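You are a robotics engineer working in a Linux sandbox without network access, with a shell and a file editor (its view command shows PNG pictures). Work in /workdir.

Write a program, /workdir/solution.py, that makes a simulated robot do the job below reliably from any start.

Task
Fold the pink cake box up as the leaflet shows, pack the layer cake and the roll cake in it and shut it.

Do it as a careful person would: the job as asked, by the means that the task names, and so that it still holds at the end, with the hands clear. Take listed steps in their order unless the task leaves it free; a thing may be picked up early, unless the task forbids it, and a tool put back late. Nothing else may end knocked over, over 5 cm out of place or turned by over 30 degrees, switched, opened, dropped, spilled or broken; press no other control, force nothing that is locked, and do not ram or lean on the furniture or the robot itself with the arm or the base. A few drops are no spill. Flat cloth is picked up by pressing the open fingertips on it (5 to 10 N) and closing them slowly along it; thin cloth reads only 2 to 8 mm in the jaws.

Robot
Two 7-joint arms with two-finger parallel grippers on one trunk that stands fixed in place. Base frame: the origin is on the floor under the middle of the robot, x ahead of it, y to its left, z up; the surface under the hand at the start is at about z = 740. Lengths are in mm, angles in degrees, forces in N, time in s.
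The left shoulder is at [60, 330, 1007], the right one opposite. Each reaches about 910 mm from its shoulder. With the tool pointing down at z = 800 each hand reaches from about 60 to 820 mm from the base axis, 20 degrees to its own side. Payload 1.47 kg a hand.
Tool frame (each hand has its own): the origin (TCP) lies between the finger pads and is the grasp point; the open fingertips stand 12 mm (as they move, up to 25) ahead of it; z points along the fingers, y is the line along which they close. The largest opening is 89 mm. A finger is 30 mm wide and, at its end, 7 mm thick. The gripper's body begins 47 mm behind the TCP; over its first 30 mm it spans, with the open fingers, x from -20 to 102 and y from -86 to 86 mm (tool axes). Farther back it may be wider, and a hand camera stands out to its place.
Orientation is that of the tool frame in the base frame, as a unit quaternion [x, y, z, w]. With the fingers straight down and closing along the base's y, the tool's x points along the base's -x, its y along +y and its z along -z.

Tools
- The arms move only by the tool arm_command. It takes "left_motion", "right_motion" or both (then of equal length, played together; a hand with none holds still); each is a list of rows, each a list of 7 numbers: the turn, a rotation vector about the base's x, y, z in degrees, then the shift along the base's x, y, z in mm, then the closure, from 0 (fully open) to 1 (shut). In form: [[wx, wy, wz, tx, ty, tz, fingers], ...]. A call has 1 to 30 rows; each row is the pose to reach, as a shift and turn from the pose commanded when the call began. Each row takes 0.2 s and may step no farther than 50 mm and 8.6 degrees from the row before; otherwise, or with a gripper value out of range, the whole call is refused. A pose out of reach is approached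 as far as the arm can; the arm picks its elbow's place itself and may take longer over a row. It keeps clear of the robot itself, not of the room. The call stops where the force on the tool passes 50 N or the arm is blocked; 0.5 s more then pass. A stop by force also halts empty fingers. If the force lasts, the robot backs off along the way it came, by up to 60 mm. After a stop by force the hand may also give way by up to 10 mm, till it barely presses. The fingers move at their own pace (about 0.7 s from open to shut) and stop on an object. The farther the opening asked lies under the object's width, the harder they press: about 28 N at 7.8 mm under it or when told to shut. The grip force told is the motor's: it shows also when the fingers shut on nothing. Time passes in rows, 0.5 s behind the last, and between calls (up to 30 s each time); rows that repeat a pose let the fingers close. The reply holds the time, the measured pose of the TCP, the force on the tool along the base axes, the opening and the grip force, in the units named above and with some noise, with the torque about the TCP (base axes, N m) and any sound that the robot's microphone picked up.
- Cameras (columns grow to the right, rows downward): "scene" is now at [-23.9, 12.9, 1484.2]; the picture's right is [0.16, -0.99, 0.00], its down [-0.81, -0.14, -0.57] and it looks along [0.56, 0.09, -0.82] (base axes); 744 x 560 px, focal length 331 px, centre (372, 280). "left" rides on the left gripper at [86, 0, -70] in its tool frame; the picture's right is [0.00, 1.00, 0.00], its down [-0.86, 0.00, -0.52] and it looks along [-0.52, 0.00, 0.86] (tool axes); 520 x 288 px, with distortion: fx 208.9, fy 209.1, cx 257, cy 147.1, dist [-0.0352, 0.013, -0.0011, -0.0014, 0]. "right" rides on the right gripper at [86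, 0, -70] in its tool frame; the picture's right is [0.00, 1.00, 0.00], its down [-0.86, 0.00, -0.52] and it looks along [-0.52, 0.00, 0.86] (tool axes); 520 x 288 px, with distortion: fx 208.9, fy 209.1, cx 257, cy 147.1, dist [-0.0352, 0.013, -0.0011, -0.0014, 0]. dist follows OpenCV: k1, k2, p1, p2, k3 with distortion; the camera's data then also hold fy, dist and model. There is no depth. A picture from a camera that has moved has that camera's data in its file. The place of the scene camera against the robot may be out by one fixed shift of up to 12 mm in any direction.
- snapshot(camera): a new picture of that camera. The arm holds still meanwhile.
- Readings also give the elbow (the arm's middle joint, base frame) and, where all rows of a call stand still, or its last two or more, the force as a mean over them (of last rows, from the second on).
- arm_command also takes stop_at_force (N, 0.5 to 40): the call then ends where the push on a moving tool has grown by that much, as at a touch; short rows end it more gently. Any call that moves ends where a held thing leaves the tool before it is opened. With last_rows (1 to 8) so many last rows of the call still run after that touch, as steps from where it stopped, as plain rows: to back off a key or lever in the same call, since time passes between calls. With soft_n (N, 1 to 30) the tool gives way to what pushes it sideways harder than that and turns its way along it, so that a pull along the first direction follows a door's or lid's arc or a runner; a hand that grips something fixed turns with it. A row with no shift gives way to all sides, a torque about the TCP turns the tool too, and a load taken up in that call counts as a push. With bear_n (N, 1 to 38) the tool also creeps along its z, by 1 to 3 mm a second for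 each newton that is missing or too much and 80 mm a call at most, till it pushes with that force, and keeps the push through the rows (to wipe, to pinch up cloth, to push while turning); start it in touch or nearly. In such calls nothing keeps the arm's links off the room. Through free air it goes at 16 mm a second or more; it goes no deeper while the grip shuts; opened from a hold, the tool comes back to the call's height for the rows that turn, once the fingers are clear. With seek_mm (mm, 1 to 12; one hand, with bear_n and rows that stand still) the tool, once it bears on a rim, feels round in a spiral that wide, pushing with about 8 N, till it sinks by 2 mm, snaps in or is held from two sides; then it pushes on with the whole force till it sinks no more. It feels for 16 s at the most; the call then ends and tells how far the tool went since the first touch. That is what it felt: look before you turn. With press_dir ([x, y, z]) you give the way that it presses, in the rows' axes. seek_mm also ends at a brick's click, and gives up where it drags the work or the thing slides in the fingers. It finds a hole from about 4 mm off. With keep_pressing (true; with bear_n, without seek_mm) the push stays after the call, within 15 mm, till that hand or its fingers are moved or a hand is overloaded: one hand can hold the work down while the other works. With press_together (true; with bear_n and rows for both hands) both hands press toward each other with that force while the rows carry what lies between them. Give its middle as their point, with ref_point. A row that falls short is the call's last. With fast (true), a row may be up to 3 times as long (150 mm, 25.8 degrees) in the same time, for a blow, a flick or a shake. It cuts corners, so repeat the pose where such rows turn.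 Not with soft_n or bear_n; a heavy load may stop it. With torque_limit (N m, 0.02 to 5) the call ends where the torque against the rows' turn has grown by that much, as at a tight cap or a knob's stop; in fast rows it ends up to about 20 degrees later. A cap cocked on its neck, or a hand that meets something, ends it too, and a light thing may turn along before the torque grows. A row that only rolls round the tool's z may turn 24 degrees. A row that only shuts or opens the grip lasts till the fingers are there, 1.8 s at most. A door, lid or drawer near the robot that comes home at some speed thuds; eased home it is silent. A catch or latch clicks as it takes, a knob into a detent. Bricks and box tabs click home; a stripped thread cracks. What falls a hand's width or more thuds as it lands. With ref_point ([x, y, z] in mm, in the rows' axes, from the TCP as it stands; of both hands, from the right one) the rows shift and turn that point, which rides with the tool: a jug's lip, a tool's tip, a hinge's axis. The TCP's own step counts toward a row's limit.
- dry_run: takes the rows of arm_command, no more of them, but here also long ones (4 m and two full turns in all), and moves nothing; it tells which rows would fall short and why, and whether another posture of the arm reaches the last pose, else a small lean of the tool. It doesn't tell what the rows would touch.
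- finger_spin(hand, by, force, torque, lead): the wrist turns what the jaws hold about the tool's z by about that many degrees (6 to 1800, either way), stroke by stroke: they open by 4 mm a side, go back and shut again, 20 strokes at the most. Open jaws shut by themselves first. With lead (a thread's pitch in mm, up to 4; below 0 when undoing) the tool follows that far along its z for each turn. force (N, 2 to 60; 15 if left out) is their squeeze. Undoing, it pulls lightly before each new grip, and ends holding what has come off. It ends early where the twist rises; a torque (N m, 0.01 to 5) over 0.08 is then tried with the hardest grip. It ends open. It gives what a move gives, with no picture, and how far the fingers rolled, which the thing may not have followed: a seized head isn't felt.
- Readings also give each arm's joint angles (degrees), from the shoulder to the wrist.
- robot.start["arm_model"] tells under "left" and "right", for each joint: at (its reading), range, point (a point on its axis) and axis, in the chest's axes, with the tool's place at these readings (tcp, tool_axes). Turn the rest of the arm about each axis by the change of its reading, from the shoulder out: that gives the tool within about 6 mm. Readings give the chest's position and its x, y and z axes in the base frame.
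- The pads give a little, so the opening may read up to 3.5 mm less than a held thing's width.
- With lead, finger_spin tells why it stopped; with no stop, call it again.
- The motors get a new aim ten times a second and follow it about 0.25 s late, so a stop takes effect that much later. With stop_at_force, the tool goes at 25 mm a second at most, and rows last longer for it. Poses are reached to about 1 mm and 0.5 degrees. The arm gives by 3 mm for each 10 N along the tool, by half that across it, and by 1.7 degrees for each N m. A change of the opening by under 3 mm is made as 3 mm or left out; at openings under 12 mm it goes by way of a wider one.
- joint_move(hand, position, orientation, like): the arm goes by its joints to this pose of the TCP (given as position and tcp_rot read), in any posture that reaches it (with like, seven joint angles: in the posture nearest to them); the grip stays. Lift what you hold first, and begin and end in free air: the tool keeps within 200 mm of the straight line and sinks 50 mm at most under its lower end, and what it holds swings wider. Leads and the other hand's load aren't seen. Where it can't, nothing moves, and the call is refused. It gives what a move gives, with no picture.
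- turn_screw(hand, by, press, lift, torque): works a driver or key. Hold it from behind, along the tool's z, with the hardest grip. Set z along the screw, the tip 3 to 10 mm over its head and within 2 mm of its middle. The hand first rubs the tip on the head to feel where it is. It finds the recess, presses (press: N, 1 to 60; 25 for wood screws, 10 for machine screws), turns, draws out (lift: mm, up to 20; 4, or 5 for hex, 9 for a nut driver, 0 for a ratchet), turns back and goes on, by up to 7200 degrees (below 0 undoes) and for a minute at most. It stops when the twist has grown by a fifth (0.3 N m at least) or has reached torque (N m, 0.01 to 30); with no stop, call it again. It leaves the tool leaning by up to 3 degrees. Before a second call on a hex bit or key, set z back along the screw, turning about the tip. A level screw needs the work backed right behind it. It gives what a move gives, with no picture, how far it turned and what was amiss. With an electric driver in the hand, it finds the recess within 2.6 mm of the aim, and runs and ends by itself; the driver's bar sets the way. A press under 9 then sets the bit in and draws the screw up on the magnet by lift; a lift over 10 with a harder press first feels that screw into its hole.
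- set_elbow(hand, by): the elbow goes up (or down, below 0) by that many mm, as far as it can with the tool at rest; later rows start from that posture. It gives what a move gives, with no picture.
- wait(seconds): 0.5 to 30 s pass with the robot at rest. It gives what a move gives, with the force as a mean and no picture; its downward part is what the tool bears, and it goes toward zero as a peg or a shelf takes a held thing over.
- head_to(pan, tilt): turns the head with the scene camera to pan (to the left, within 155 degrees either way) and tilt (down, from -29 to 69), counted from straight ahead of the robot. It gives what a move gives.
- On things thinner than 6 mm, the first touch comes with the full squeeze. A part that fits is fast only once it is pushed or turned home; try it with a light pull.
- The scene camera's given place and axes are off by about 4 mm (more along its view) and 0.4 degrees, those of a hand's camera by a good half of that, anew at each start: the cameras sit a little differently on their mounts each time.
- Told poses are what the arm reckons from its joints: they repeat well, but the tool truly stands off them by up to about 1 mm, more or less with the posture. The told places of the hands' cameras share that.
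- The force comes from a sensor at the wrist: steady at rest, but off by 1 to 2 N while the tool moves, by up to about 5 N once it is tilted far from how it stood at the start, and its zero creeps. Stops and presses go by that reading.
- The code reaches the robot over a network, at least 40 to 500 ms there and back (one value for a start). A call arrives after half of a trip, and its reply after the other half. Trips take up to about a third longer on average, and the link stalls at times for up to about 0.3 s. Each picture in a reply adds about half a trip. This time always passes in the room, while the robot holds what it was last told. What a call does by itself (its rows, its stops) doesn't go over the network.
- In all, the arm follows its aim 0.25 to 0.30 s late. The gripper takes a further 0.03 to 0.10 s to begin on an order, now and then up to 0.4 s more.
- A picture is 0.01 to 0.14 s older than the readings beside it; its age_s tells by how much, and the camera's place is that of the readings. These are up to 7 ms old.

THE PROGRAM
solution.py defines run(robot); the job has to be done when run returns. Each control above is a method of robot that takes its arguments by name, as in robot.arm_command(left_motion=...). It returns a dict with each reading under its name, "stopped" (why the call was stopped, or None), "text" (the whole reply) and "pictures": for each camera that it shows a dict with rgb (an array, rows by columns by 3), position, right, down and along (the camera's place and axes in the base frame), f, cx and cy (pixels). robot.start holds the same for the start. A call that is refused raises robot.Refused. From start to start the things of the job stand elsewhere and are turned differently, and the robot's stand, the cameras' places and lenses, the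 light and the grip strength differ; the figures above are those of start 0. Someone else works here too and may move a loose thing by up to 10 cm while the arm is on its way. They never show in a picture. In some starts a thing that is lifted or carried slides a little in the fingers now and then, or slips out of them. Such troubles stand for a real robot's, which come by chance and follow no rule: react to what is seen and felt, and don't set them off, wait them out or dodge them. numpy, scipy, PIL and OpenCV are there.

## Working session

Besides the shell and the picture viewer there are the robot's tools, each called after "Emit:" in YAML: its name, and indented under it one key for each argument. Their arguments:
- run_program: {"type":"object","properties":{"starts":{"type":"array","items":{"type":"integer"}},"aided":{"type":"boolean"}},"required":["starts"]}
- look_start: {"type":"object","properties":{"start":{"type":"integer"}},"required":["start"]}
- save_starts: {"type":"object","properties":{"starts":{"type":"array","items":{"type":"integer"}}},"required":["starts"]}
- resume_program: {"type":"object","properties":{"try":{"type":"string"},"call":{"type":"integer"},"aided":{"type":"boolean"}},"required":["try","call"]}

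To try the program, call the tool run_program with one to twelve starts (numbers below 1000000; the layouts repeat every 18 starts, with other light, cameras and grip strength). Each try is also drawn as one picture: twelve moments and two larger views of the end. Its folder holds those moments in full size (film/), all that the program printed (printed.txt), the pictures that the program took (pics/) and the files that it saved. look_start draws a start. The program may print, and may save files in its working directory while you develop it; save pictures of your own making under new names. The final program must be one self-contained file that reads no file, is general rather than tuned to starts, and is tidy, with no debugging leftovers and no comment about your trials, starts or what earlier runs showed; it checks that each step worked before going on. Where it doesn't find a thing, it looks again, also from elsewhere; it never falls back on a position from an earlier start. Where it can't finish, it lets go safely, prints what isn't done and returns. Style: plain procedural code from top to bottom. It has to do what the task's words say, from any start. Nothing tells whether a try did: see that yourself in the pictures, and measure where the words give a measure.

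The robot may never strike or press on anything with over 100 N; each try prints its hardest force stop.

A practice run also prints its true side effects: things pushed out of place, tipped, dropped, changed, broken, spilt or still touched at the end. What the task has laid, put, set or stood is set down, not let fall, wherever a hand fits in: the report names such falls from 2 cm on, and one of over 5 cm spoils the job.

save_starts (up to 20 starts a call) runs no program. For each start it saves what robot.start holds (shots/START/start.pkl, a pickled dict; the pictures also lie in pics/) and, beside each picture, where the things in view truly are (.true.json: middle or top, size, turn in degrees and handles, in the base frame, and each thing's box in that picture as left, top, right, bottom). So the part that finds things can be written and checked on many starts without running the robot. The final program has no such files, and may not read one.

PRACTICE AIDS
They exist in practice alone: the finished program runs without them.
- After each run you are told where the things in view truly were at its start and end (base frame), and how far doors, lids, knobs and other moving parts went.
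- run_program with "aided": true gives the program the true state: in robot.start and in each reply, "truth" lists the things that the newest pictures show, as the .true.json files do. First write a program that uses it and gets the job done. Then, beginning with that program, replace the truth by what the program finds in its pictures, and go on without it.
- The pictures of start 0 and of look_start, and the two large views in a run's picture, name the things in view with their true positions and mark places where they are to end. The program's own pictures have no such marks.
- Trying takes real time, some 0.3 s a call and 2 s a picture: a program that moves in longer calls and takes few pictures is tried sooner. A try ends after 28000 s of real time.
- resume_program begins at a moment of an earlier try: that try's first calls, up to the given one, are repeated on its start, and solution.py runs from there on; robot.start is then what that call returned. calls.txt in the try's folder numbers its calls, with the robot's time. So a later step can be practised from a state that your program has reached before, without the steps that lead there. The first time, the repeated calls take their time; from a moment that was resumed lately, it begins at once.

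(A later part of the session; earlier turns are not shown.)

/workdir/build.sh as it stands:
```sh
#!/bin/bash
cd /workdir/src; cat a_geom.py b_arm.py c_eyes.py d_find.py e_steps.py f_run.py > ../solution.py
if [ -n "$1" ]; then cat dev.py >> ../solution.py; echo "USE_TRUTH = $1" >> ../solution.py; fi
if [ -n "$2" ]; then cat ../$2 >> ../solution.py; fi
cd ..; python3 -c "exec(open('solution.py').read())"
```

Emit:
run_program:
  starts: [365,366,367,368,369,370,371,372,373,374,375,376]
  aided: true

```text
start 365: the program ran to its end; ended at 815 s after 304 calls; force stops 0; side effects: none; picture: runs/172_start365/film.png
truly, at the start (base frame, mm): pink cake box middle [459.0, 7.0, 741.0], turned -99.0 degrees; layer cake middle [595.0, 325.0, 769.0], turned 129.0 degrees; pink cake box inside top [463.0, 6.0, 742.0], turned -99.0 degrees; roll cake middle [640.0, -354.0, 769.0], turned 159.0 degrees; pink cake box left front ear middle [388.0, 141.0, 741.0], turned to -0.0 degrees (shut 90.0, open 0.0); pink cake box left inner wall middle [488.0, 192.0, 741.0], turned to 0.0 degrees (shut 90.0, open 0.0); pink cake box left wall top middle [483.0, 161.0, 741.0], turned to 0.0 degrees (shut 90.0, open 0.0); pink cake box left outer wall middle [478.0, 130.0, 741.0], turned to 0.0 degrees (shut 90.0, open 0.0); pink cake box left back ear middle [567.0, 113.0, 741.0], turned to 0.0 degrees (shut 90.0, open 0.0); pink cake box front wall middle [368.0, 21.0, 741.0], turned to 0.0 degrees (shut 90.0, open 0.0); black work board middle [595.0, 325.0, 746.0], turned 129.0 degrees; pink cake box back wall middle [550.0, -8.0, 741.0], turned to -0.0 degrees (shut 90.0, open 0.0); pink cake box left lid wing middle [660.0, 86.0, 741.0], turned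 to 0.0 degrees (shut 90.0, open 0.0); pink cake box right front ear middle [350.0, -100.0, 741.0], turned to -0.0 degrees (shut 90.0, open 0.0); pink cake box lid middle [640.0, -22.0, 741.0], turned to 0.0 degrees (shut 90.0, open 0.0); pink cake box right outer wall middle [439.0, -117.0, 741.0], turned to 0.0 degrees (shut 90.0, open 0.0)
truly, at the end (base frame, mm): pink cake box right outer wall middle [430.0, -97.0, 770.0], turned to 89.5 degrees (shut 90.0, open 0.0); pink cake box left outer wall middle [437.0, 95.0, 770.0], turned to 89.5 degrees (shut 90.0, open 0.0)
truly, parts that move: pink cake box left front ear turns from 90 (shut) to 0 (open) degrees: -0 at the start, -14.7 to 168.2 on the way, 89.6 at the end; pink cake box left inner wall turns from 90 (shut) to 0 (open) degrees: 0 at the start, 0 to 106.8 on the way, 87.5 at the end; pink cake box left wall top turns from 90 (shut) to 0 (open) degrees: 0 at the start, -0.1 to 101.2 on the way, 91.8 at the end; pink cake box left outer wall turns from 90 (shut) to 0 (open) degrees: 0 at the start, -0.8 to 90.5 on the way, 89.5 at the end; pink cake box left back ear turns from 90 (shut) to 0 (open) degrees: 0 at the start, -1.2 to 162.1 on the way, 89.6 at the end; pink cake box front wall turns from 90 (shut) to 0 (open) degrees: 0 at the start, 0 to 145 on the way, 89.4 at the end; pink cake box back wall turns from 90 (shut) to 0 (open) degrees: -0 at the start, -1.7 to 91.3 on the way, 91 at the end; pink cake box left lid wing turns from 90 (shut) to 0 (open) degrees: 0 at the start, 0 to 167.8 on the way, 100.1 at the end
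The box is folded, packed and shut.
done layer [33.3 -4.3  1. ] roll  [-27.6  -7.5   0. ]

start 366: the program ran to its end; ended at 775 s after 310 calls; force stops 0; side effects: none; picture: runs/172_start366/film.png
truly, at the start (base frame, mm): pink cake box middle [547.0, 90.0, 741.0], turned -106.0 degrees; layer cake middle [638.0, 435.0, 769.0], turned -50.0 degrees; pink cake box inside top [550.0, 88.0, 742.0], turned -106.0 degrees; roll cake middle [618.0, -220.0, 769.0], turned -93.0 degrees; pink cake box right inner wall middle [495.0, -90.0, 741.0], turned to 0.0 degrees (shut 90.0, open 0.0); pink cake box right wall top middle [503.0, -61.0, 741.0], turned to 0.0 degrees (shut 90.0, open 0.0); pink cake box right outer wall middle [512.0, -31.0, 741.0], turned to 0.0 degrees (shut 90.0, open 0.0); pink cake box right front ear middle [425.0, -2.0, 741.0], turned to -0.0 degrees (shut 90.0, open 0.0); pink cake box right back ear middle [600.0, -53.0, 741.0], turned to 0.0 degrees (shut 90.0, open 0.0); red work board middle [618.0, -220.0, 746.0], turned -93.0 degrees; pink cake box front wall middle [458.0, 115.0, 741.0], turned to 0.0 degrees (shut 90.0, open 0.0); pink cake box right lid wing middle [695.0, -67.0, 741.0], turned to 0.0 degrees (shut 90.0, open 0.0); pink cake box back wall middle [635.0, 64.0, 741.0], turned to -0.0 degrees (shut 90.0, open 0.0)
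truly, at the end (base frame, mm): pink cake box left wall top middle [459.0, 149.0, 799.0], turned to 89.3 degrees (shut 90.0, open 0.0); pink cake box left outer wall middle [460.0, 152.0, 770.0], turned to 89.5 degrees (shut 90.0, open 0.0)
truly, parts that move: pink cake box right inner wall turns from 90 (shut) to 0 (open) degrees: 0 at the start, 0 to 107.7 on the way, 91.2 at the end; pink cake box right wall top turns from 90 (shut) to 0 (open) degrees: 0 at the start, -0.3 to 103.5 on the way, 88.1 at the end; pink cake box right outer wall turns from 90 (shut) to 0 (open) degrees: 0 at the start, 0 to 90.4 on the way, 89.5 at the end; pink cake box right front ear turns from 90 (shut) to 0 (open) degrees: -0 at the start, -11.9 to 165.8 on the way, 89.6 at the end; pink cake box right back ear turns from 90 (shut) to 0 (open) degrees: 0 at the start, -2.2 to 163.8 on the way, 89.6 at the end; pink cake box front wall turns from 90 (shut) to 0 (open) degrees: 0 at the start, 0 to 143.6 on the way, 89.3 at the end; pink cake box right lid wing turns from 90 (shut) to 0 (open) degrees: 0 at the start, 0 to 163.7 on the way, 97.6 at the end; pink cake box back wall turns from 90 (shut) to 0 (open) degrees: -0 at the start, -1.6 to 91.3 on the way, 91.1 at the end
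The box is folded, packed and shut.
done layer [39.   0.7 -1. ] roll  [-23.9  -2.7  -1. ]

start 367: the program ran to its end; ended at 913 s after 314 calls; force stops 0; side effects: none; picture: runs/172_start367/film.png
truly, at the start (base frame, mm): pink cake box middle [517.0, -22.0, 741.0], turned -125.0 degrees; layer cake middle [707.0, 318.0, 769.0], turned -7.0 degrees; pink cake box inside top [521.0, -24.0, 742.0], turned -125.0 degrees; roll cake middle [695.0, -264.0, 771.0], turned -152.0 degrees; bread plate middle [520.0, -1050.0, 795.0], turned 0.0 degrees; noodle dough middle [749.0, -1021.0, 799.0], turned 0.0 degrees; dough plate middle [750.0, -1020.0, 795.0], turned 0.0 degrees
truly, at the end (base frame, mm): pink cake box right outer wall middle [460.0, -95.0, 770.0], turned to 89.5 degrees (shut 90.0, open 0.0); pink cake box left outer wall middle [463.0, 97.0, 770.0], turned to 89.5 degrees (shut 90.0, open 0.0)
truly, parts that move: pink cake box right inner wall turns from 90 (shut) to 0 (open) degrees: -0 at the start, -0 to 105.8 on the way, 91.5 at the end; pink cake box right wall top turns from 90 (shut) to 0 (open) degrees: -0 at the start, -0.2 to 103.7 on the way, 87.8 at the end; pink cake box right back ear turns from 90 (shut) to 0 (open) degrees: 0 at the start, -2.5 to 165.9 on the way, 89.6 at the end; pink cake box right outer wall turns from 90 (shut) to 0 (open) degrees: 0.1 at the start, 0 to 90.5 on the way, 89.5 at the end; pink cake box back wall turns from 90 (shut) to 0 (open) degrees: 0 at the start, -1.7 to 91.3 on the way, 91 at the end; pink cake box front wall turns from 90 (shut) to 0 (open) degrees: 0 at the start, 0 to 145.3 on the way, 89.3 at the end; pink cake box left outer wall turns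 from 90 (shut) to 0 (open) degrees: -0 at the start, -0 to 90.5 on the way, 89.5 at the end; pink cake box left back ear turns from 90 (shut) to 0 (open) degrees: -0 at the start, -1.2 to 164.1 on the way, 89.6 at the end
The box is folded, packed and shut.
done layer [40.   0.7  0. ] roll  [-21.   -0.4   1. ]

start 368: the program ran to its end; ended at 758 s after 303 calls; force stops 0; side effects: none; picture: runs/172_start368/film.png
truly, at the start (base frame, mm): pink cake box middle [504.0, -22.0, 741.0], turned -111.0 degrees; layer cake middle [657.0, 383.0, 769.0], turned -27.0 degrees; pink cake box inside top [507.0, -23.0, 742.0], turned -111.0 degrees; roll cake middle [612.0, -313.0, 769.0], turned -51.0 degrees; pink cake box left front ear middle [461.0, 124.0, 741.0], turned to -0.0 degrees (shut 90.0, open 0.0); pink cake box right inner wall middle [437.0, -197.0, 741.0], turned to 0.0 degrees (shut 90.0, open 0.0); pink cake box right wall top middle [448.0, -168.0, 741.0], turned to 0.0 degrees (shut 90.0, open 0.0); pink cake box right outer wall middle [459.0, -139.0, 741.0], turned to 0.0 degrees (shut 90.0, open 0.0); pink cake box right front ear middle [375.0, -104.0, 741.0], turned to -0.0 degrees (shut 90.0, open 0.0); pink cake box left outer wall middle [548.0, 95.0, 741.0], turned to 0.0 degrees (shut 90.0, open 0.0); pink cake box left wall top middle [559.0, 124.0, 741.0], turned to 0.0 degrees (shut 90.0, open 0.0); pink cake box left inner wall middle [570.0, 153.0, 741.0], turned to 0.0 degrees (shut 90.0, open 0.0); pink cake box front wall middle [417.0, 11.0, 741.0], turned to 0.0 degrees (shut 90.0, open 0.0); pink cake box right back ear middle [546.0, -168.0, 741.0], turned to 0.0 degrees (shut 90.0, open 0.0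); pink cake box left back ear middle [632.0, 60.0, 741.0], turned to 0.0 degrees (shut 90.0, open 0.0); red work board middle [612.0, -313.0, 746.0], turned -51.0 degrees
truly, at the end (base frame, mm): pink cake box right outer wall middle [440.0, -98.0, 770.0], turned to 89.6 degrees (shut 90.0, open 0.0); pink cake box left outer wall middle [446.0, 94.0, 770.0], turned to 89.5 degrees (shut 90.0, open 0.0)
truly, parts that move: pink cake box left front ear turns from 90 (shut) to 0 (open) degrees: -0 at the start, -17.1 to 166.3 on the way, 89.6 at the end; pink cake box right inner wall turns from 90 (shut) to 0 (open) degrees: 0 at the start, 0 to 107.1 on the way, 91 at the end; pink cake box right wall top turns from 90 (shut) to 0 (open) degrees: 0 at the start, -0.2 to 103.6 on the way, 89 at the end; pink cake box right outer wall turns from 90 (shut) to 0 (open) degrees: 0 at the start, 0 to 90.5 on the way, 89.6 at the end; pink cake box right front ear turns from 90 (shut) to 0 (open) degrees: -0 at the start, -17.1 to 163.5 on the way, 89.6 at the end; pink cake box left outer wall turns from 90 (shut) to 0 (open) degrees: 0 at the start, -0.6 to 90.5 on the way, 89.5 at the end; pink cake box left wall top turns from 90 (shut) to 0 (open) degrees: 0 at the start, -0.1 to 103.3 on the way, 87.9 at the end; pink cake box left inner wall turns from 90 (shut) to 0 (open) degrees: 0 at the start, 0 to 109.5 on the way, 91.4 at the end
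The box is folded, packed and shut.
done layer [39.1 -5.3 -1. ] roll  [-22.9  -7.4  -1. ]

start 369: the program ran to its end; ended at 760 s after 297 calls; force stops 0; side effects: none; picture: runs/172_start369/film.png
truly, at the start (base frame, mm): pink cake box middle [377.0, 116.0, 741.0], turned -81.0 degrees; layer cake middle [523.0, 374.0, 769.0], turned 102.0 degrees; pink cake box inside top [381.0, 117.0, 742.0], turned -81.0 degrees; roll cake middle [607.0, -270.0, 769.0], turned 150.0 degrees; black work board middle [523.0, 374.0, 746.0], turned 102.0 degrees; pink cake box left back ear middle [448.0, 250.0, 741.0], turned to 0.0 degrees (shut 90.0, open 0.0); pink cake box right inner wall middle [407.0, -69.0, 741.0], turned to 0.0 degrees (shut 90.0, open 0.0); pink cake box left lid wing middle [544.0, 253.0, 741.0], turned to 0.0 degrees (shut 90.0, open 0.0); pink cake box right wall top middle [402.0, -38.0, 741.0], turned to 0.0 degrees (shut 90.0, open 0.0); pink cake box left inner wall middle [348.0, 301.0, 741.0], turned to 0.0 degrees (shut 90.0, open 0.0); pink cake box left wall top middle [353.0, 270.0, 741.0], turned to 0.0 degrees (shut 90.0, open 0.0); pink cake box right outer wall middle [397.0, -8.0, 741.0], turned to 0.0 degrees (shut 90.0, open 0.0); pink cake box right back ear middle [486.0, 10.0, 741.0], turned to 0.0 degrees (shut 90.0, open 0.0); pink cake box left outer wall middle [358.0, 239.0, 741.0], turned to 0.0 degrees (shut 90.0, open 0.0); pink cake box right front ear middle [306.0, -18.0, 741.0], turned to -0.0 degrees (shut 90.0, open 0.0); pink cake box right lid wing middle [578.0, 37.0, 741.0], turned to 0.0 degrees (shut 90.0, open 0.0)
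truly, at the end (base frame, mm): pink cake box left outer wall middle [437.0, 101.0, 770.0], turned to 89.5 degrees (shut 90.0, open 0.0); pink cake box right outer wall middle [432.0, -91.0, 770.0], turned to 89.5 degrees (shut 90.0, open 0.0)
truly, parts that move: pink cake box left back ear turns from 90 (shut) to 0 (open) degrees: 0 at the start, -1.2 to 160.1 on the way, 89.6 at the end; pink cake box right inner wall turns from 90 (shut) to 0 (open) degrees: 0 at the start, 0 to 105 on the way, 90.1 at the end; pink cake box left lid wing turns from 90 (shut) to 0 (open) degrees: 0 at the start, 0 to 163.4 on the way, 97.5 at the end; pink cake box right wall top turns from 90 (shut) to 0 (open) degrees: 0 at the start, -0.2 to 103.4 on the way, 89.2 at the end; pink cake box left inner wall turns from 90 (shut) to 0 (open) degrees: 0 at the start, 0 to 105.8 on the way, 90.8 at the end; pink cake box left wall top turns from 90 (shut) to 0 (open) degrees: 0 at the start, -0.1 to 103.5 on the way, 88.4 at the end; pink cake box right outer wall turns from 90 (shut) to 0 (open) degrees: 0 at the start, 0 to 90.5 on the way, 89.5 at the end; pink cake box right back ear turns from 90 (shut) to 0 (open) degrees: 0 at the start, -3.3 to 161.6 on the way, 89.6 at the end
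The box is folded, packed and shut.
done layer [36.9  2.3  1. ] roll  [-25.   -0.9   0. ]

start 370: the program ran to its end; ended at 821 s after 298 calls; force stops 0; side effects: none; picture: runs/172_start370/film.png
truly, at the start (base frame, mm): pink cake box middle [459.0, -34.0, 741.0], turned -64.0 degrees; layer cake middle [636.0, 352.0, 769.0], turned -112.0 degrees; pink cake box inside top [463.0, -32.0, 742.0], turned -64.0 degrees; roll cake middle [673.0, -283.0, 769.0], turned 68.0 degrees; pink cake box right inner wall middle [541.0, -202.0, 741.0], turned to 0.0 degrees (shut 90.0, open 0.0); pink cake box right wall top middle [527.0, -175.0, 741.0], turned to 0.0 degrees (shut 90.0, open 0.0); red work board middle [673.0, -283.0, 746.0], turned 68.0 degrees; pink cake box right outer wall middle [514.0, -146.0, 741.0], turned to 0.0 degrees (shut 90.0, open 0.0); pink cake box right front ear middle [430.0, -183.0, 741.0], turned to -0.0 degrees (shut 90.0, open 0.0); pink cake box right back ear middle [594.0, -104.0, 741.0], turned to 0.0 degrees (shut 90.0, open 0.0); pink cake box right lid wing middle [674.0, -51.0, 741.0], turned to 0.0 degrees (shut 90.0, open 0.0); pink cake box front wall middle [376.0, -74.0, 741.0], turned to 0.0 degrees (shut 90.0, open 0.0); pink cake box back wall middle [542.0, 6.0, 741.0], turned to -0.0 degrees (shut 90.0, open 0.0); pink cake box lid middle [624.0, 46.0, 741.0], turned to 0.0 degrees (shut 90.0, open 0.0); black work board middle [636.0, 352.0, 746.0], turned -112.0 degrees
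truly, at the end (base frame, mm): pink cake box right outer wall middle [440.0, -98.0, 770.0], turned to 89.5 degrees (shut 90.0, open 0.0); pink cake box left outer wall middle [442.0, 94.0, 770.0], turned to 89.5 degrees (shut 90.0, open 0.0)
truly, parts that move: pink cake box right inner wall turns from 90 (shut) to 0 (open) degrees: 0 at the start, 0 to 106.4 on the way, 90.7 at the end; pink cake box right wall top turns from 90 (shut) to 0 (open) degrees: 0 at the start, -0.1 to 103.6 on the way, 88.6 at the end; pink cake box right outer wall turns from 90 (shut) to 0 (open) degrees: 0 at the start, 0 to 90.5 on the way, 89.5 at the end; pink cake box right front ear turns from 90 (shut) to 0 (open) degrees: -0 at the start, -18.4 to 166.5 on the way, 89.6 at the end; pink cake box right back ear turns from 90 (shut) to 0 (open) degrees: 0 at the start, -2.7 to 165.9 on the way, 89.6 at the end; pink cake box right lid wing turns from 90 (shut) to 0 (open) degrees: 0 at the start, 0 to 168.1 on the way, 100.4 at the end; pink cake box front wall turns from 90 (shut) to 0 (open) degrees: 0 at the start, 0 to 145.7 on the way, 89.3 at the end; pink cake box back wall turns from 90 (shut) to 0 (open) degrees: -0 at the start, -1.7 to 91.3 on the way, 91.1 at the end
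The box is folded, packed and shut.
done layer [39.9  5.7  1. ] roll  [-19.9  -3.3   0. ]

start 371: the program ran to its end; ended at 768 s after 308 calls; force stops 0; side effects: none; picture: runs/172_start371/film.png
truly, at the start (base frame, mm): pink cake box middle [448.0, -61.0, 741.0], turned -58.0 degrees; layer cake middle [550.0, 293.0, 769.0], turned 99.0 degrees; pink cake box inside top [451.0, -59.0, 742.0], turned -58.0 degrees; roll cake middle [561.0, -373.0, 769.0], turned 14.0 degrees; pink cake box left back ear middle [461.0, 91.0, 741.0], turned to 0.0 degrees (shut 90.0, open 0.0); pink cake box right front ear middle [435.0, -212.0, 741.0], turned to -0.0 degrees (shut 90.0, open 0.0); pink cake box left inner wall middle [349.0, 98.0, 741.0], turned to 0.0 degrees (shut 90.0, open 0.0); pink cake box right wall top middle [530.0, -193.0, 741.0], turned to 0.0 degrees (shut 90.0, open 0.0); pink cake box right inner wall middle [547.0, -219.0, 741.0], turned to 0.0 degrees (shut 90.0, open 0.0); pink cake box left wall top middle [365.0, 72.0, 741.0], turned to 0.0 degrees (shut 90.0, open 0.0); pink cake box left lid wing middle [548.0, 131.0, 741.0], turned to 0.0 degrees (shut 90.0, open 0.0); pink cake box right outer wall middle [514.0, -167.0, 741.0], turned to 0.0 degrees (shut 90.0, open 0.0); pink cake box left outer wall middle [382.0, 45.0, 741.0], turned to 0.0 degrees (shut 90.0, open 0.0); red work board middle [561.0, -373.0, 746.0], turned 14.0 degrees; pink cake box front wall middle [369.0, -109.0, 741.0], turned to 0.0 degrees (shut 90.0, open 0.0); black work board middle [550.0, 293.0, 746.0], turned 99.0 degrees
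truly, at the end (base frame, mm): pink cake box right outer wall middle [441.0, -98.0, 770.0], turned to 89.5 degrees (shut 90.0, open 0.0); pink cake box left outer wall middle [437.0, 94.0, 770.0], turned to 89.5 degrees (shut 90.0, open 0.0)
truly, parts that move: pink cake box left back ear turns from 90 (shut) to 0 (open) degrees: 0 at the start, -1.1 to 164.5 on the way, 89.6 at the end; pink cake box right front ear turns from 90 (shut) to 0 (open) degrees: -0 at the start, -13.7 to 166.1 on the way, 89.6 at the end; pink cake box left inner wall turns from 90 (shut) to 0 (open) degrees: 0 at the start, 0 to 105.8 on the way, 90.5 at the end; pink cake box right wall top turns from 90 (shut) to 0 (open) degrees: 0 at the start, -0.2 to 103.7 on the way, 88 at the end; pink cake box right inner wall turns from 90 (shut) to 0 (open) degrees: 0 at the start, 0 to 107 on the way, 91.2 at the end; pink cake box left wall top turns from 90 (shut) to 0 (open) degrees: 0 at the start, -0.1 to 103.3 on the way, 88.8 at the end; pink cake box left lid wing turns from 90 (shut) to 0 (open) degrees: 0 at the start, 0 to 165 on the way, 98.5 at the end; pink cake box right outer wall turns from 90 (shut) to 0 (open) degrees: 0 at the start, -0.1 to 90.5 on the way, 89.5 at the end
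The box is folded, packed and shut.
done layer [35.   1.4  2. ] roll  [-25.   -0.6   0. ]

start 372: the program ran to its end; ended at 746 s after 300 calls; force stops 0; side effects: none; picture: runs/172_start372/film.png
truly, at the start (base frame, mm): pink cake box middle [494.0, 118.0, 741.0], turned -109.0 degrees; layer cake middle [633.0, 423.0, 769.0], turned -23.0 degrees; pink cake box inside top [498.0, 117.0, 742.0], turned -109.0 degrees; roll cake middle [572.0, -272.0, 769.0], turned -15.0 degrees; pink cake box right inner wall middle [434.0, -59.0, 741.0], turned to 0.0 degrees (shut 90.0, open 0.0); pink cake box left front ear middle [446.0, 262.0, 741.0], turned to -0.0 degrees (shut 90.0, open 0.0); pink cake box right wall top middle [444.0, -30.0, 741.0], turned to 0.0 degrees (shut 90.0, open 0.0); pink cake box front wall middle [407.0, 147.0, 741.0], turned to 0.0 degrees (shut 90.0, open 0.0); pink cake box right outer wall middle [454.0, 0.0, 741.0], turned to 0.0 degrees (shut 90.0, open 0.0); pink cake box right front ear middle [369.0, 32.0, 741.0], turned to -0.0 degrees (shut 90.0, open 0.0); pink cake box left outer wall middle [534.0, 237.0, 741.0], turned to 0.0 degrees (shut 90.0, open 0.0); pink cake box left wall top middle [544.0, 266.0, 741.0], turned to 0.0 degrees (shut 90.0, open 0.0); pink cake box left inner wall middle [554.0, 295.0, 741.0], turned to 0.0 degrees (shut 90.0, open 0.0); pink cake box right back ear middle [542.0, -26.0, 741.0], turned to 0.0 degrees (shut 90.0, open 0.0); pink cake box left back ear middle [619.0, 204.0, 741.0], turned to 0.0 degrees (shut 90.0, open 0.0); pink cake box back wall middle [582.0, 89.0, 741.0], turned to -0.0 degrees (shut 90.0, open 0.0)
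truly, at the end (base frame, mm): pink cake box right outer wall middle [430.0, -101.0, 770.0], turned to 89.5 degrees (shut 90.0, open 0.0); pink cake box left outer wall middle [439.0, 91.0, 770.0], turned to 89.5 degrees (shut 90.0, open 0.0)
truly, parts that move: pink cake box right inner wall turns from 90 (shut) to 0 (open) degrees: 0 at the start, 0 to 106.1 on the way, 90.4 at the end; pink cake box left front ear turns from 90 (shut) to 0 (open) degrees: -0 at the start, -11.6 to 163.9 on the way, 89.6 at the end; pink cake box right wall top turns from 90 (shut) to 0 (open) degrees: 0 at the start, -0.2 to 103.6 on the way, 88.9 at the end; pink cake box front wall turns from 90 (shut) to 0 (open) degrees: 0 at the start, 0 to 143.5 on the way, 89.4 at the end; pink cake box right outer wall turns from 90 (shut) to 0 (open) degrees: 0 at the start, 0 to 90.5 on the way, 89.5 at the end; pink cake box right front ear turns from 90 (shut) to 0 (open) degrees: -0 at the start, -11.6 to 167.2 on the way, 89.6 at the end; pink cake box left outer wall turns from 90 (shut) to 0 (open) degrees: 0 at the start, -0.6 to 90.5 on the way, 89.5 at the end; pink cake box left wall top turns from 90 (shut) to 0 (open) degrees: 0 at the start, -0.1 to 101.2 on the way, 87.8 at the end
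The box is folded, packed and shut.
done layer [41.   1.1  0. ] roll  [-23.9  -2.3   0. ]

start 373: the program ran to its end; ended at 835 s after 312 calls; force stops 0; side effects: none; picture: runs/172_start373/film.png
truly, at the start (base frame, mm): pink cake box middle [447.0, -61.0, 741.0], turned -110.0 degrees; layer cake middle [680.0, 242.0, 769.0], turned -165.0 degrees; pink cake box inside top [451.0, -63.0, 742.0], turned -110.0 degrees; roll cake middle [637.0, -284.0, 771.0], turned 15.0 degrees; pink cake box right inner wall middle [383.0, -237.0, 741.0], turned to 0.0 degrees (shut 90.0, open 0.0); pink cake box right wall top middle [394.0, -208.0, 741.0], turned to 0.0 degrees (shut 90.0, open 0.0); pink cake box right back ear middle [491.0, -207.0, 741.0], turned to -0.0 degrees (shut 90.0, open 0.0); pink cake box right outer wall middle [404.0, -179.0, 741.0], turned to -0.0 degrees (shut 90.0, open 0.0); pink cake box right lid wing middle [585.0, -228.0, 741.0], turned to -0.1 degrees (shut 90.0, open 0.0); pink cake box right front ear middle [320.0, -144.0, 741.0], turned to -0.0 degrees (shut 90.0, open 0.0); red work board middle [637.0, -284.0, 747.0], turned 14.0 degrees; pink cake box back wall middle [534.0, -93.0, 741.0], turned to 0.0 degrees (shut 90.0, open 0.0); pink cake box lid middle [620.0, -124.0, 741.0], turned to -0.0 degrees (shut 90.0, open 0.0); pink cake box front wall middle [360.0, -30.0, 741.0], turned to 0.0 degrees (shut 90.0, open 0.0); pink cake box tuck flap middle [703.0, -154.0, 741.0], turned to 0.0 degrees (shut 90.0, open 0.0); pink cake box left back ear middle [574.0, 22.0, 741.0], turned to -0.0 degrees (shut 90.0, open 0.0)
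truly, at the end (base frame, mm): pink cake box right outer wall middle [431.0, -98.0, 770.0], turned to 89.5 degrees (shut 90.0, open 0.0); pink cake box left outer wall middle [437.0, 94.0, 770.0], turned to 89.5 degrees (shut 90.0, open 0.0)
truly, parts that move: pink cake box right inner wall turns from 90 (shut) to 0 (open) degrees: 0 at the start, 0 to 106.2 on the way, 90.7 at the end; pink cake box right wall top turns from 90 (shut) to 0 (open) degrees: 0 at the start, -0.2 to 103.6 on the way, 88.6 at the end; pink cake box right back ear turns from 90 (shut) to 0 (open) degrees: -0 at the start, -2.6 to 163 on the way, 89.6 at the end; pink cake box right outer wall turns from 90 (shut) to 0 (open) degrees: -0 at the start, -0 to 90.4 on the way, 89.5 at the end; pink cake box right lid wing turns from 90 (shut) to 0 (open) degrees: -0.1 at the start, -0.1 to 165.1 on the way, 98.7 at the end; pink cake box right front ear turns from 90 (shut) to 0 (open) degrees: -0 at the start, -14.4 to 169.2 on the way, 89.7 at the end; pink cake box back wall turns from 90 (shut) to 0 (open) degrees: 0 at the start, -1.6 to 91.3 on the way, 91 at the end; pink cake box lid turns from 90 (shut) to 0 (open) degrees: -0 at the start, -5.3 to 90.9 on the way, 90.9 at the end
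The box is folded, packed and shut.
done layer [30.9  3.1  0. ] roll  [-24.    0.2  -1. ]

start 374: the program ran to its end; ended at 929 s after 338 calls; force stops 0; side effects: none; picture: runs/172_start374/film.png
truly, at the start (base frame, mm): pink cake box middle [516.0, -43.0, 741.0], turned -80.0 degrees; layer cake middle [698.0, 249.0, 769.0], turned 117.0 degrees; pink cake box inside top [520.0, -43.0, 742.0], turned -80.0 degrees; roll cake middle [633.0, -381.0, 769.0], turned -122.0 degrees
truly, at the end (base frame, mm): pink cake box right outer wall middle [446.0, -96.0, 770.0], turned to 89.5 degrees (shut 90.0, open 0.0); pink cake box left outer wall middle [454.0, 96.0, 770.0], turned to 89.5 degrees (shut 90.0, open 0.0)
truly, parts that move: pink cake box left inner wall turns from 90 (shut) to 0 (open) degrees: 0 at the start, 0 to 106.8 on the way, 91.6 at the end; pink cake box right front ear turns from 90 (shut) to 0 (open) degrees: -0 at the start, -14.4 to 166.7 on the way, 89.6 at the end; pink cake box right inner wall turns from 90 (shut) to 0 (open) degrees: 0 at the start, 0 to 104.9 on the way, 91.2 at the end; pink cake box right wall top turns from 90 (shut) to 0 (open) degrees: 0 at the start, -0.2 to 103.7 on the way, 88 at the end; pink cake box right outer wall turns from 90 (shut) to 0 (open) degrees: 0 at the start, 0 to 90.5 on the way, 89.5 at the end; pink cake box back wall turns from 90 (shut) to 0 (open) degrees: -0 at the start, -1.8 to 91.3 on the way, 90.9 at the end; pink cake box right back ear turns from 90 (shut) to 0 (open) degrees: 0 at the start, -3.2 to 165 on the way, 89.6 at the end; pink cake box left outer wall turns from 90 (shut) to 0 (open) degrees: 0 at the start, -0.7 to 90.5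 on the way, 89.5 at the end
Trouble while trying to pack the roll cake: the roll cake has slipped in the fingers
The box is folded, packed and shut.
done layer [35.9  4.3 -1. ] roll  [-23.1   1.2   0. ]

start 375: the program ran to its end; ended at 738 s after 296 calls; force stops 0; side effects: none; picture: runs/172_start375/film.png
truly, at the start (base frame, mm): pink cake box middle [395.0, -30.0, 741.0], turned -79.0 degrees; layer cake middle [528.0, 333.0, 769.0], turned 39.0 degrees; pink cake box inside top [399.0, -29.0, 742.0], turned -79.0 degrees; roll cake middle [599.0, -320.0, 769.0], turned 43.0 degrees; pink cake box left lid wing middle [556.0, 114.0, 741.0], turned to 0.0 degrees (shut 90.0, open 0.0); pink cake box left back ear middle [460.0, 108.0, 741.0], turned to 0.0 degrees (shut 90.0, open 0.0); red work board middle [599.0, -320.0, 746.0], turned 43.0 degrees; pink cake box right back ear middle [508.0, -131.0, 741.0], turned to 0.0 degrees (shut 90.0, open 0.0); pink cake box right lid wing middle [599.0, -100.0, 741.0], turned to 0.0 degrees (shut 90.0, open 0.0); pink cake box right inner wall middle [432.0, -213.0, 741.0], turned to 0.0 degrees (shut 90.0, open 0.0); pink cake box left wall top middle [364.0, 123.0, 741.0], turned to 0.0 degrees (shut 90.0, open 0.0); pink cake box left inner wall middle [358.0, 154.0, 741.0], turned to 0.0 degrees (shut 90.0, open 0.0); pink cake box right wall top middle [426.0, -183.0, 741.0], turned to 0.0 degrees (shut 90.0, open 0.0); pink cake box left outer wall middle [370.0, 93.0, 741.0], turned to 0.0 degrees (shut 90.0, open 0.0); pink cake box lid middle [575.0, 7.0, 741.0], turned to 0.0 degrees (shut 90.0, open 0.0); pink cake box right outer wall middle [420.0, -152.0, 741.0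], turned to 0.0 degrees (shut 90.0, open 0.0)
truly, at the end (base frame, mm): pink cake box left outer wall middle [442.0, 99.0, 770.0], turned to 89.5 degrees (shut 90.0, open 0.0); pink cake box right outer wall middle [438.0, -93.0, 770.0], turned to 89.5 degrees (shut 90.0, open 0.0)
truly, parts that move: pink cake box left lid wing turns from 90 (shut) to 0 (open) degrees: 0 at the start, 0 to 162 on the way, 96.6 at the end; pink cake box left back ear turns from 90 (shut) to 0 (open) degrees: 0 at the start, -1.2 to 165.2 on the way, 89.6 at the end; pink cake box right back ear turns from 90 (shut) to 0 (open) degrees: 0 at the start, -3.1 to 164.9 on the way, 89.6 at the end; pink cake box right lid wing turns from 90 (shut) to 0 (open) degrees: 0 at the start, 0 to 165.2 on the way, 98.6 at the end; pink cake box right inner wall turns from 90 (shut) to 0 (open) degrees: 0 at the start, 0 to 105.5 on the way, 90.8 at the end; pink cake box left wall top turns from 90 (shut) to 0 (open) degrees: 0 at the start, -0.1 to 103.2 on the way, 89.1 at the end; pink cake box left inner wall turns from 90 (shut) to 0 (open) degrees: 0 at the start, 0 to 106.3 on the way, 90.2 at the end; pink cake box right wall top turns from 90 (shut) to 0 (open) degrees: 0 at the start, -0.2 to 103.6 on the way, 88.5 at the end
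The box is folded, packed and shut.
done layer [37.9  4.7  0. ] roll  [-25.    2.6   0. ]

start 376: the program ran to its end; ended at 755 s after 305 calls; force stops 0; side effects: none; picture: runs/172_start376/film.png
truly, at the start (base frame, mm): pink cake box middle [539.0, 96.0, 741.0], turned -58.0 degrees; layer cake middle [681.0, 433.0, 769.0], turned -65.0 degrees; pink cake box inside top [542.0, 98.0, 742.0], turned -58.0 degrees; roll cake middle [705.0, -133.0, 769.0], turned 30.0 degrees; bread plate middle [520.0, -950.0, 795.0], turned 0.0 degrees
truly, at the end (base frame, mm): pink cake box right outer wall middle [446.0, -97.0, 770.0], turned to 89.5 degrees (shut 90.0, open 0.0); pink cake box left outer wall middle [455.0, 95.0, 770.0], turned to 89.5 degrees (shut 90.0, open 0.0)
truly, parts that move: pink cake box left inner wall turns from 90 (shut) to 0 (open) degrees: 0 at the start, 0 to 107 on the way, 90.9 at the end; pink cake box left wall top turns from 90 (shut) to 0 (open) degrees: 0 at the start, -0.1 to 103.5 on the way, 88.4 at the end; pink cake box left outer wall turns from 90 (shut) to 0 (open) degrees: 0 at the start, -0.6 to 90.5 on the way, 89.5 at the end; pink cake box left front ear turns from 90 (shut) to 0 (open) degrees: -0 at the start, -14.6 to 164.3 on the way, 89.6 at the end; pink cake box left back ear turns from 90 (shut) to 0 (open) degrees: 0 at the start, -1.2 to 163.4 on the way, 89.6 at the end; pink cake box left lid wing turns from 90 (shut) to 0 (open) degrees: 0 at the start, 0 to 161.1 on the way, 96.1 at the end; pink cake box back wall turns from 90 (shut) to 0 (open) degrees: -0 at the start, -1.6 to 91.3 on the way, 90.9 at the end; pink cake box right outer wall turns from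 90 (shut) to 0 (open) degrees: 0 at the start, 0 to 90.4 on the way, 89.5 at the end
The box is folded, packed and shut.
done layer [30.2 -3.9 -1. ] roll  [-25.8  -4.9  -1. ]
```

```bash
cd /workdir; for d in runs/172_*; do echo -n "${d:14}: "; grep -h "  F " $d/dev.txt | tr -s ' ' | tr '\n' ';'; echo; done; ./build.sh && cp solution.py tmp/final_173.py && wc solution.py && grep -n "open(\|pickle\|TRUE\|truth\|import " solution.py; python3 stub.py 3 | tail -3; head -40 solution.py
```

```text
365:  F 4.9 at 34.8/32.7; F 5.1 at 34.8/32.7; F 1.6 at 38.0/37.6; F 1.7 at 38.0/37.6;
366:  F 5.2 at 35.3/32.7; F 4.9 at 34.7/32.7; F 2.2 at 38.0/37.6; F 1.8 at 38.0/37.6; F 1.6 at 38.0/37.6;
367:  F 5.1 at 34.6/32.7; F 4.7 at 34.6/32.7; F 1.5 at 38.0/37.6; F 1.2 at 38.0/37.6;
368:  F 4.8 at 35.2/32.7; F 5.5 at 34.5/32.7; F 1.7 at 38.0/37.6; F 2.1 at 38.0/37.6;
369:  F 6.2 at 34.4/32.7; F 6.2 at 34.4/32.7; F 1.6 at 38.1/37.6; F 1.8 at 38.1/37.6;
370:  F 6.5 at 34.1/32.7; F 6.4 at 34.1/32.7; F 2.0 at 38.1/37.6; F 1.5 at 38.1/37.6;
371:  F 5.9 at 34.8/32.7; F 5.4 at 34.5/32.7; F 1.9 at 38.0/37.6; F 1.2 at 38.0/37.6; F 2.0 at 38.0/37.6;
372:  F 5.8 at 34.4/32.7; F 5.5 at 34.4/32.7; F 2.0 at 38.0/37.6; F 1.4 at 38.0/37.6;
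373:  F 5.6 at 34.8/32.7; F 5.7 at 34.8/32.7; F 2.0 at 38.0/37.6; F 1.6 at 38.0/37.6;
374:  F 5.1 at 35.1/32.7; F 4.4 at 35.1/32.7; F 1.6 at 38.0/37.6; F 1.3 at 38.0/37.6; F 1.9 at 38.0/37.6; F 1.8 at 38.0/37.6; F 1.6 at 38.0/37.6;
375:  F 6.1 at 34.4/32.7; F 5.6 at 34.4/32.7; F 1.7 at 38.0/37.6; F 1.9 at 38.0/37.6;
376:  F 5.7 at 34.7/32.7; F 5.5 at 34.7/32.7; F 1.9 at 38.1/37.6; F 1.5 at 38.1/37.6;
 1185  7391 53459 solution.py
6:import re
8:import cv2
9:import numpy as np
10:from scipy.spatial.transform import Rotation
Trouble while trying to pack the roll cake: the roll cake has slipped in the fingers
The box is folded, packed and shut.
723.4 [(1, 'layer cake', array([-0.1,  1. ,  0. ]), 52)]
"""Folds a roll-end cake box from its flat blank, packs two cakes in it and shuts it.

Places on the box are given in its own frame: u toward the lid, v to the left, h up from
the table, with the origin under the middle of its base. A side s is +1 (left) or -1 (right).
"""
import re

import cv2
import numpy as np
from scipy.spatial.transform import Rotation

TABLE = 740.0
HAND = {1: 'left', -1: 'right'}
state = {}


def vec(*numbers):
    return np.array(numbers, float)


def unit(v):
    return np.asarray(v, float) / np.linalg.norm(v)


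def rot(axis, degrees):
    return cv2.Rodrigues(unit(axis) * np.radians(degrees))[0]


def turn(degrees):
    return rot((0, 0, 1), degrees)


def cos_sin(degrees):
    return np.cos(np.radians(degrees)), np.sin(np.radians(degrees))


# ---------------------------------------------------------------- the blank

def both_sides(half):
    return np.vstack([half, half[::-1] * (1, -1)])
```

```bash
cd /workdir; python3 -m pyflakes solution.py 2>&1 | head; grep -n "#\|\"\"\"" src/a_geom.py src/c_eyes.py src/d_find.py | cut -d: -f3- | cut -c1-170; awk 'length > 135' solution.py | wc -l
```

```text
python3.13: No module named pyflakes
"""Folds a roll-end cake box from its flat blank, packs two cakes in it and shuts it.
"""
# ---------------------------------------------------------------- the blank
    """Name: (parent, point on the crease, crease direction, outline in the flat blank)."""
    """Turn and shift of each panel in the box frame, for these fold angles."""
    """Where a point of the flat blank lies once folded, and the axes of its panel."""
    """The panels' outlines in the base frame, for a box at pose (x, y, yaw)."""
# ---------------------------------------------------------------- seeing
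    """A picture freed of distortion, with how much each pixel looks like each thing (-1 to 1).
    """
    # Where the red is burnt out, too little of it doesn't tell against pink.
        # A cake tells neither for nor against the box, nor glare for or against a cake.
    """A function that sums the likeness under the silhouette of faces near the given ones."""
    """Pattern search for the highest worth, along single and paired directions."""
    """Fits shape(numbers) to the view; also tells the likeness under its silhouette, summed and as a mean."""
    """The (x, y, yaw) near a guess at which most of these spots have the thing's colour."""
# ---------------------------------------------------------------- finding things
        view['card'][165:, 225:295] = view['card'][225:, 190:330] = view['card'][250:] = 0  # The hand itself.
    """The box's pose and folds in a view, and how well it fills its silhouette.
    """
    """Pictures of the table for as long as they are asked for: twice from the head, then from each hand held at this y."""
    """Updates the box's pose, and the folds that are expected to have changed."""
    """The x of the table's front edge: where the colour turns warmer all along a line, from floor to wood."""
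    """Measures the flat blank and the table's edge with a hand camera, and corrects the scene camera by it.
    """
    # Glare can hide the wood near the edge, which only ever makes the edge seem farther.
    """The coloured faces of a cake at (x, y, height of its underside, yaw)."""
    """Where the view shows the cake near the guess, or None. With rise, its height is fitted too."""
    """Looks for a cake over the whole table."""
    """Least distance from the points to a rectangle at (x, y, height, yaw); below 0 inside it."""
    """How far the card keeps from the boards, and the hands' low reach from the cakes on them."""
    """A square pose with room to work in, at the farthest of these x and as near to y as can be."""
1
```

Emit:
run_program:
  starts: [377,378,379,380,381,382,383,384,385,386,387,388]

```text
start 377: the program ran to its end; ended at 826 s after 294 calls; force stops 0; side effects: none; picture: runs/173_start377/film.png
truly, at the start (base frame, mm): pink cake box middle [503.0, 43.0, 741.0], turned -119.0 degrees; layer cake middle [611.0, 385.0, 769.0], turned 62.0 degrees; pink cake box inside top [506.0, 41.0, 742.0], turned -119.0 degrees; roll cake middle [650.0, -285.0, 769.0], turned 110.0 degrees; pink cake box left front ear middle [481.0, 194.0, 741.0], turned to -0.0 degrees (shut 90.0, open 0.0); pink cake box front wall middle [422.0, 87.0, 741.0], turned to 0.0 degrees (shut 90.0, open 0.0); pink cake box left outer wall middle [563.0, 153.0, 741.0], turned to 0.0 degrees (shut 90.0, open 0.0); pink cake box left wall top middle [578.0, 180.0, 741.0], turned to 0.0 degrees (shut 90.0, open 0.0); pink cake box left inner wall middle [592.0, 208.0, 741.0], turned to 0.0 degrees (shut 90.0, open 0.0); pink cake box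 right front ear middle [365.0, -20.0, 741.0], turned to -0.0 degrees (shut 90.0, open 0.0); pink cake box left back ear middle [641.0, 107.0, 741.0], turned to 0.0 degrees (shut 90.0, open 0.0); pink cake box back wall middle [584.0, -1.0, 741.0], turned to -0.0 degrees (shut 90.0, open 0.0); pink cake box right outer wall middle [443.0, -66.0, 741.0], turned to 0.0 degrees (shut 90.0, open 0.0); pink cake box right wall top middle [428.0, -94.0, 741.0], turned to 0.0 degrees (shut 90.0, open 0.0); black work board middle [611.0, 385.0, 746.0], turned 62.0 degrees; pink cake box right inner wall middle [413.0, -121.0, 741.0], turned to 0.0 degrees (shut 90.0, open 0.0)
truly, at the end (base frame, mm): pink cake box middle [453.0, 0.0, 741.0], turned -93.0 degrees; pink cake box left wall top middle [457.0, 94.0, 799.0], turned to 88.3 degrees (shut 90.0, open 0.0); pink cake box right wall top middle [448.0, -94.0, 799.0], turned to 88.5 degrees (shut 90.0, open 0.0); pink cake box left outer wall middle [457.0, 96.0, 770.0], turned to 89.5 degrees (shut 90.0, open 0.0); pink cake box right outer wall middle [448.0, -96.0, 770.0], turned to 89.5 degrees (shut 90.0, open 0.0); pink cake box left inner wall middle [457.0, 91.0, 771.0], turned to 91.0 degrees (shut 90.0, open 0.0); pink cake box right inner wall middle [448.0, -91.0, 771.0], turned to 90.8 degrees (shut 90.0, open 0.0); pink cake box right lid wing middle [447.0, -84.0, 775.0], turned to 98.7 degrees (shut 90.0, open 0.0); pink cake box lid middle [453.0, 0.0, 797.0], turned to 91.1 degrees (shut 90.0, open 0.0); red work board middle [650.0, -285.0, 746.0], turned 110.0 degrees; black work board middle [611.0, 385.0, 746.0], turned 62.0 degrees; pink cake box front wall middle [389.0, 3.0, 770.0], turned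 to 89.4 degrees (shut 90.0, open 0.0); pink cake box back wall middle [516.0, -3.0, 770.0], turned to 90.9 degrees (shut 90.0, open 0.0)
truly, parts that move: pink cake box left front ear turns from 90 (shut) to 0 (open) degrees: -0 at the start, -11.6 to 163.4 on the way, 89.6 at the end; pink cake box front wall turns from 90 (shut) to 0 (open) degrees: 0 at the start, 0 to 143.5 on the way, 89.4 at the end; pink cake box left outer wall turns from 90 (shut) to 0 (open) degrees: 0 at the start, -0.4 to 90.5 on the way, 89.5 at the end; pink cake box left wall top turns from 90 (shut) to 0 (open) degrees: 0 at the start, -0.1 to 101.8 on the way, 88.3 at the end; pink cake box left inner wall turns from 90 (shut) to 0 (open) degrees: 0 at the start, 0 to 106.8 on the way, 91 at the end; pink cake box right front ear turns from 90 (shut) to 0 (open) degrees: -0 at the start, -11.6 to 165.3 on the way, 89.6 at the end; pink cake box left back ear turns from 90 (shut) to 0 (open) degrees: 0 at the start, -1.3 to 161.6 on the way, 89.6 at the end; pink cake box back wall turns from 90 (shut) to 0 (open) degrees: -0 at the start, -1.6 to 91.3 on the way, 90.9 at the end
The box is folded, packed and shut.

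start 378: the program ran to its end; ended at 779 s after 289 calls; force stops 0; side effects: none; picture: runs/173_start378/film.png
truly, at the start (base frame, mm): pink cake box middle [434.0, 80.0, 741.0], turned -120.0 degrees; layer cake middle [655.0, 398.0, 769.0], turned -51.0 degrees; pink cake box inside top [438.0, 78.0, 742.0], turned -120.0 degrees; roll cake middle [618.0, -226.0, 769.0], turned 132.0 degrees; pink cake box right back ear middle [452.0, -71.0, 741.0], turned to 0.0 degrees (shut 90.0, open 0.0); pink cake box right lid wing middle [541.0, -108.0, 741.0], turned to 0.0 degrees (shut 90.0, open 0.0); pink cake box right wall top middle [356.0, -55.0, 741.0], turned to 0.0 degrees (shut 90.0, open 0.0); pink cake box right outer wall middle [372.0, -28.0, 741.0], turned to 0.0 degrees (shut 90.0, open 0.0); pink cake box right inner wall middle [341.0, -82.0, 741.0], turned to 0.0 degrees (shut 90.0, open 0.0); pink cake box back wall middle [514.0, 34.0, 741.0], turned to -0.0 degrees (shut 90.0, open 0.0); pink cake box lid middle [593.0, -12.0, 741.0], turned to 0.0 degrees (shut 90.0, open 0.0); pink cake box left front ear middle [416.0, 231.0, 741.0], turned to -0.0 degrees (shut 90.0, open 0.0); pink cake box right front ear middle [295.0, 20.0, 741.0], turned to -0.0 degrees (shut 90.0, open 0.0); red work board middle [618.0, -226.0, 746.0], turned 132.0 degrees; pink cake box tuck flap middle [670.0, -56.0, 741.0], turned to -0.0 degrees (shut 90.0, open 0.0); pink cake box left outer wall middle [497.0, 188.0, 741.0], turned to 0.0 degrees (shut 90.0, open 0.0)
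truly, at the end (base frame, mm): pink cake box right wall top middle [442.0, -38.0, 799.0], turned to 89.4 degrees (shut 90.0, open 0.0); pink cake box left wall top middle [435.0, 150.0, 799.0], turned to 90.5 degrees (shut 90.0, open 0.0); pink cake box right outer wall middle [442.0, -40.0, 770.0], turned to 89.6 degrees (shut 90.0, open 0.0); pink cake box left outer wall middle [435.0, 152.0, 770.0], turned to 89.5 degrees (shut 90.0, open 0.0); pink cake box right inner wall middle [442.0, -35.0, 770.0], turned to 90.5 degrees (shut 90.0, open 0.0); pink cake box right lid wing middle [440.0, -28.0, 775.0], turned to 99.1 degrees (shut 90.0, open 0.0); pink cake box left inner wall middle [435.0, 147.0, 770.0], turned to 88.8 degrees (shut 90.0, open 0.0); red work board middle [618.0, -226.0, 746.0], turned 132.0 degrees; pink cake box lid middle [439.0, 56.0, 797.0], turned to 91.0 degrees (shut 90.0, open 0.0); pink cake box front wall middle [375.0, 54.0, 770.0], turned to 89.4 degrees (shut 90.0, open 0.0); pink cake box back wall middle [501.0, 58.0, 770.0], turned to 91.0 degrees (shut 90.0, open 0.0); black work board middle [655.0, 398.0, 746.0], turned -51.0 degrees
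truly, parts that move: pink cake box right back ear turns from 90 (shut) to 0 (open) degrees: 0 at the start, -3.4 to 164.9 on the way, 89.6 at the end; pink cake box right lid wing turns from 90 (shut) to 0 (open) degrees: 0 at the start, 0 to 166 on the way, 99.1 at the end; pink cake box right wall top turns from 90 (shut) to 0 (open) degrees: 0 at the start, -0.1 to 103.7 on the way, 89.4 at the end; pink cake box right outer wall turns from 90 (shut) to 0 (open) degrees: 0 at the start, 0 to 90.5 on the way, 89.6 at the end; pink cake box right inner wall turns from 90 (shut) to 0 (open) degrees: 0 at the start, 0 to 107.5 on the way, 90.5 at the end; pink cake box back wall turns from 90 (shut) to 0 (open) degrees: -0 at the start, -1.6 to 91.3 on the way, 91 at the end; pink cake box lid turns from 90 (shut) to 0 (open) degrees: 0 at the start, -5.5 to 91 on the way, 91 at the end; pink cake box left front ear turns from 90 (shut) to 0 (open) degrees: -0 at the start, -12.2 to 165.4 on the way, 89.6 at the end
The box is folded, packed and shut.

start 379: the program ran to its end; ended at 778 s after 290 calls; force stops 0; side effects: none; picture: runs/173_start379/film.png
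truly, at the start (base frame, mm): pink cake box middle [550.0, -13.0, 741.0], turned -92.0 degrees; layer cake middle [731.0, 365.0, 769.0], turned -19.0 degrees; pink cake box inside top [554.0, -13.0, 742.0], turned -92.0 degrees; roll cake middle [679.0, -310.0, 769.0], turned -159.0 degrees
truly, at the end (base frame, mm): pink cake box left wall top middle [502.0, 93.0, 799.0], turned to 87.9 degrees (shut 90.0, open 0.0); pink cake box right wall top middle [497.0, -95.0, 799.0], turned to 88.8 degrees (shut 90.0, open 0.0); pink cake box right outer wall middle [497.0, -97.0, 770.0], turned to 89.5 degrees (shut 90.0, open 0.0); pink cake box left outer wall middle [502.0, 95.0, 770.0], turned to 89.5 degrees (shut 90.0, open 0.0); pink cake box left inner wall middle [501.0, 90.0, 771.0], turned to 91.4 degrees (shut 90.0, open 0.0); pink cake box right inner wall middle [497.0, -92.0, 770.0], turned to 90.5 degrees (shut 90.0, open 0.0); pink cake box right lid wing middle [496.0, -86.0, 775.0], turned to 97.5 degrees (shut 90.0, open 0.0); red work board middle [679.0, -310.0, 746.0], turned -159.0 degrees; pink cake box lid middle [500.0, -1.0, 797.0], turned to 91.0 degrees (shut 90.0, open 0.0); pink cake box front wall middle [436.0, 0.0, 770.0], turned to 89.4 degrees (shut 90.0, open 0.0); pink cake box back wall middle [562.0, -2.0, 770.0], turned to 91.0 degrees (shut 90.0, open 0.0); black work board middle [731.0, 365.0, 746.0], turned -19.0 degrees
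truly, parts that move: pink cake box left front ear turns from 90 (shut) to 0 (open) degrees: -0 at the start, -13.5 to 164 on the way, 89.6 at the end; pink cake box left inner wall turns from 90 (shut) to 0 (open) degrees: 0 at the start, 0 to 106.4 on the way, 91.4 at the end; pink cake box right inner wall turns from 90 (shut) to 0 (open) degrees: 0 at the start, 0 to 106.8 on the way, 90.5 at the end; pink cake box right front ear turns from 90 (shut) to 0 (open) degrees: -0 at the start, -13.5 to 166.6 on the way, 89.6 at the end; pink cake box right wall top turns from 90 (shut) to 0 (open) degrees: 0 at the start, -0.1 to 103.6 on the way, 88.8 at the end; pink cake box back wall turns from 90 (shut) to 0 (open) degrees: -0 at the start, -1.6 to 91.3 on the way, 91 at the end; pink cake box left outer wall turns from 90 (shut) to 0 (open) degrees: 0 at the start, -0.6 to 90.4 on the way, 89.5 at the end; pink cake box front wall turns from 90 (shut) to 0 (open) degrees: 0 at the start, 0 to 144.4 on the way, 89.4 at the end
The box is folded, packed and shut.

start 380: the program ran to its end; ended at 847 s after 315 calls; force stops 0; side effects: none; picture: runs/173_start380/film.png
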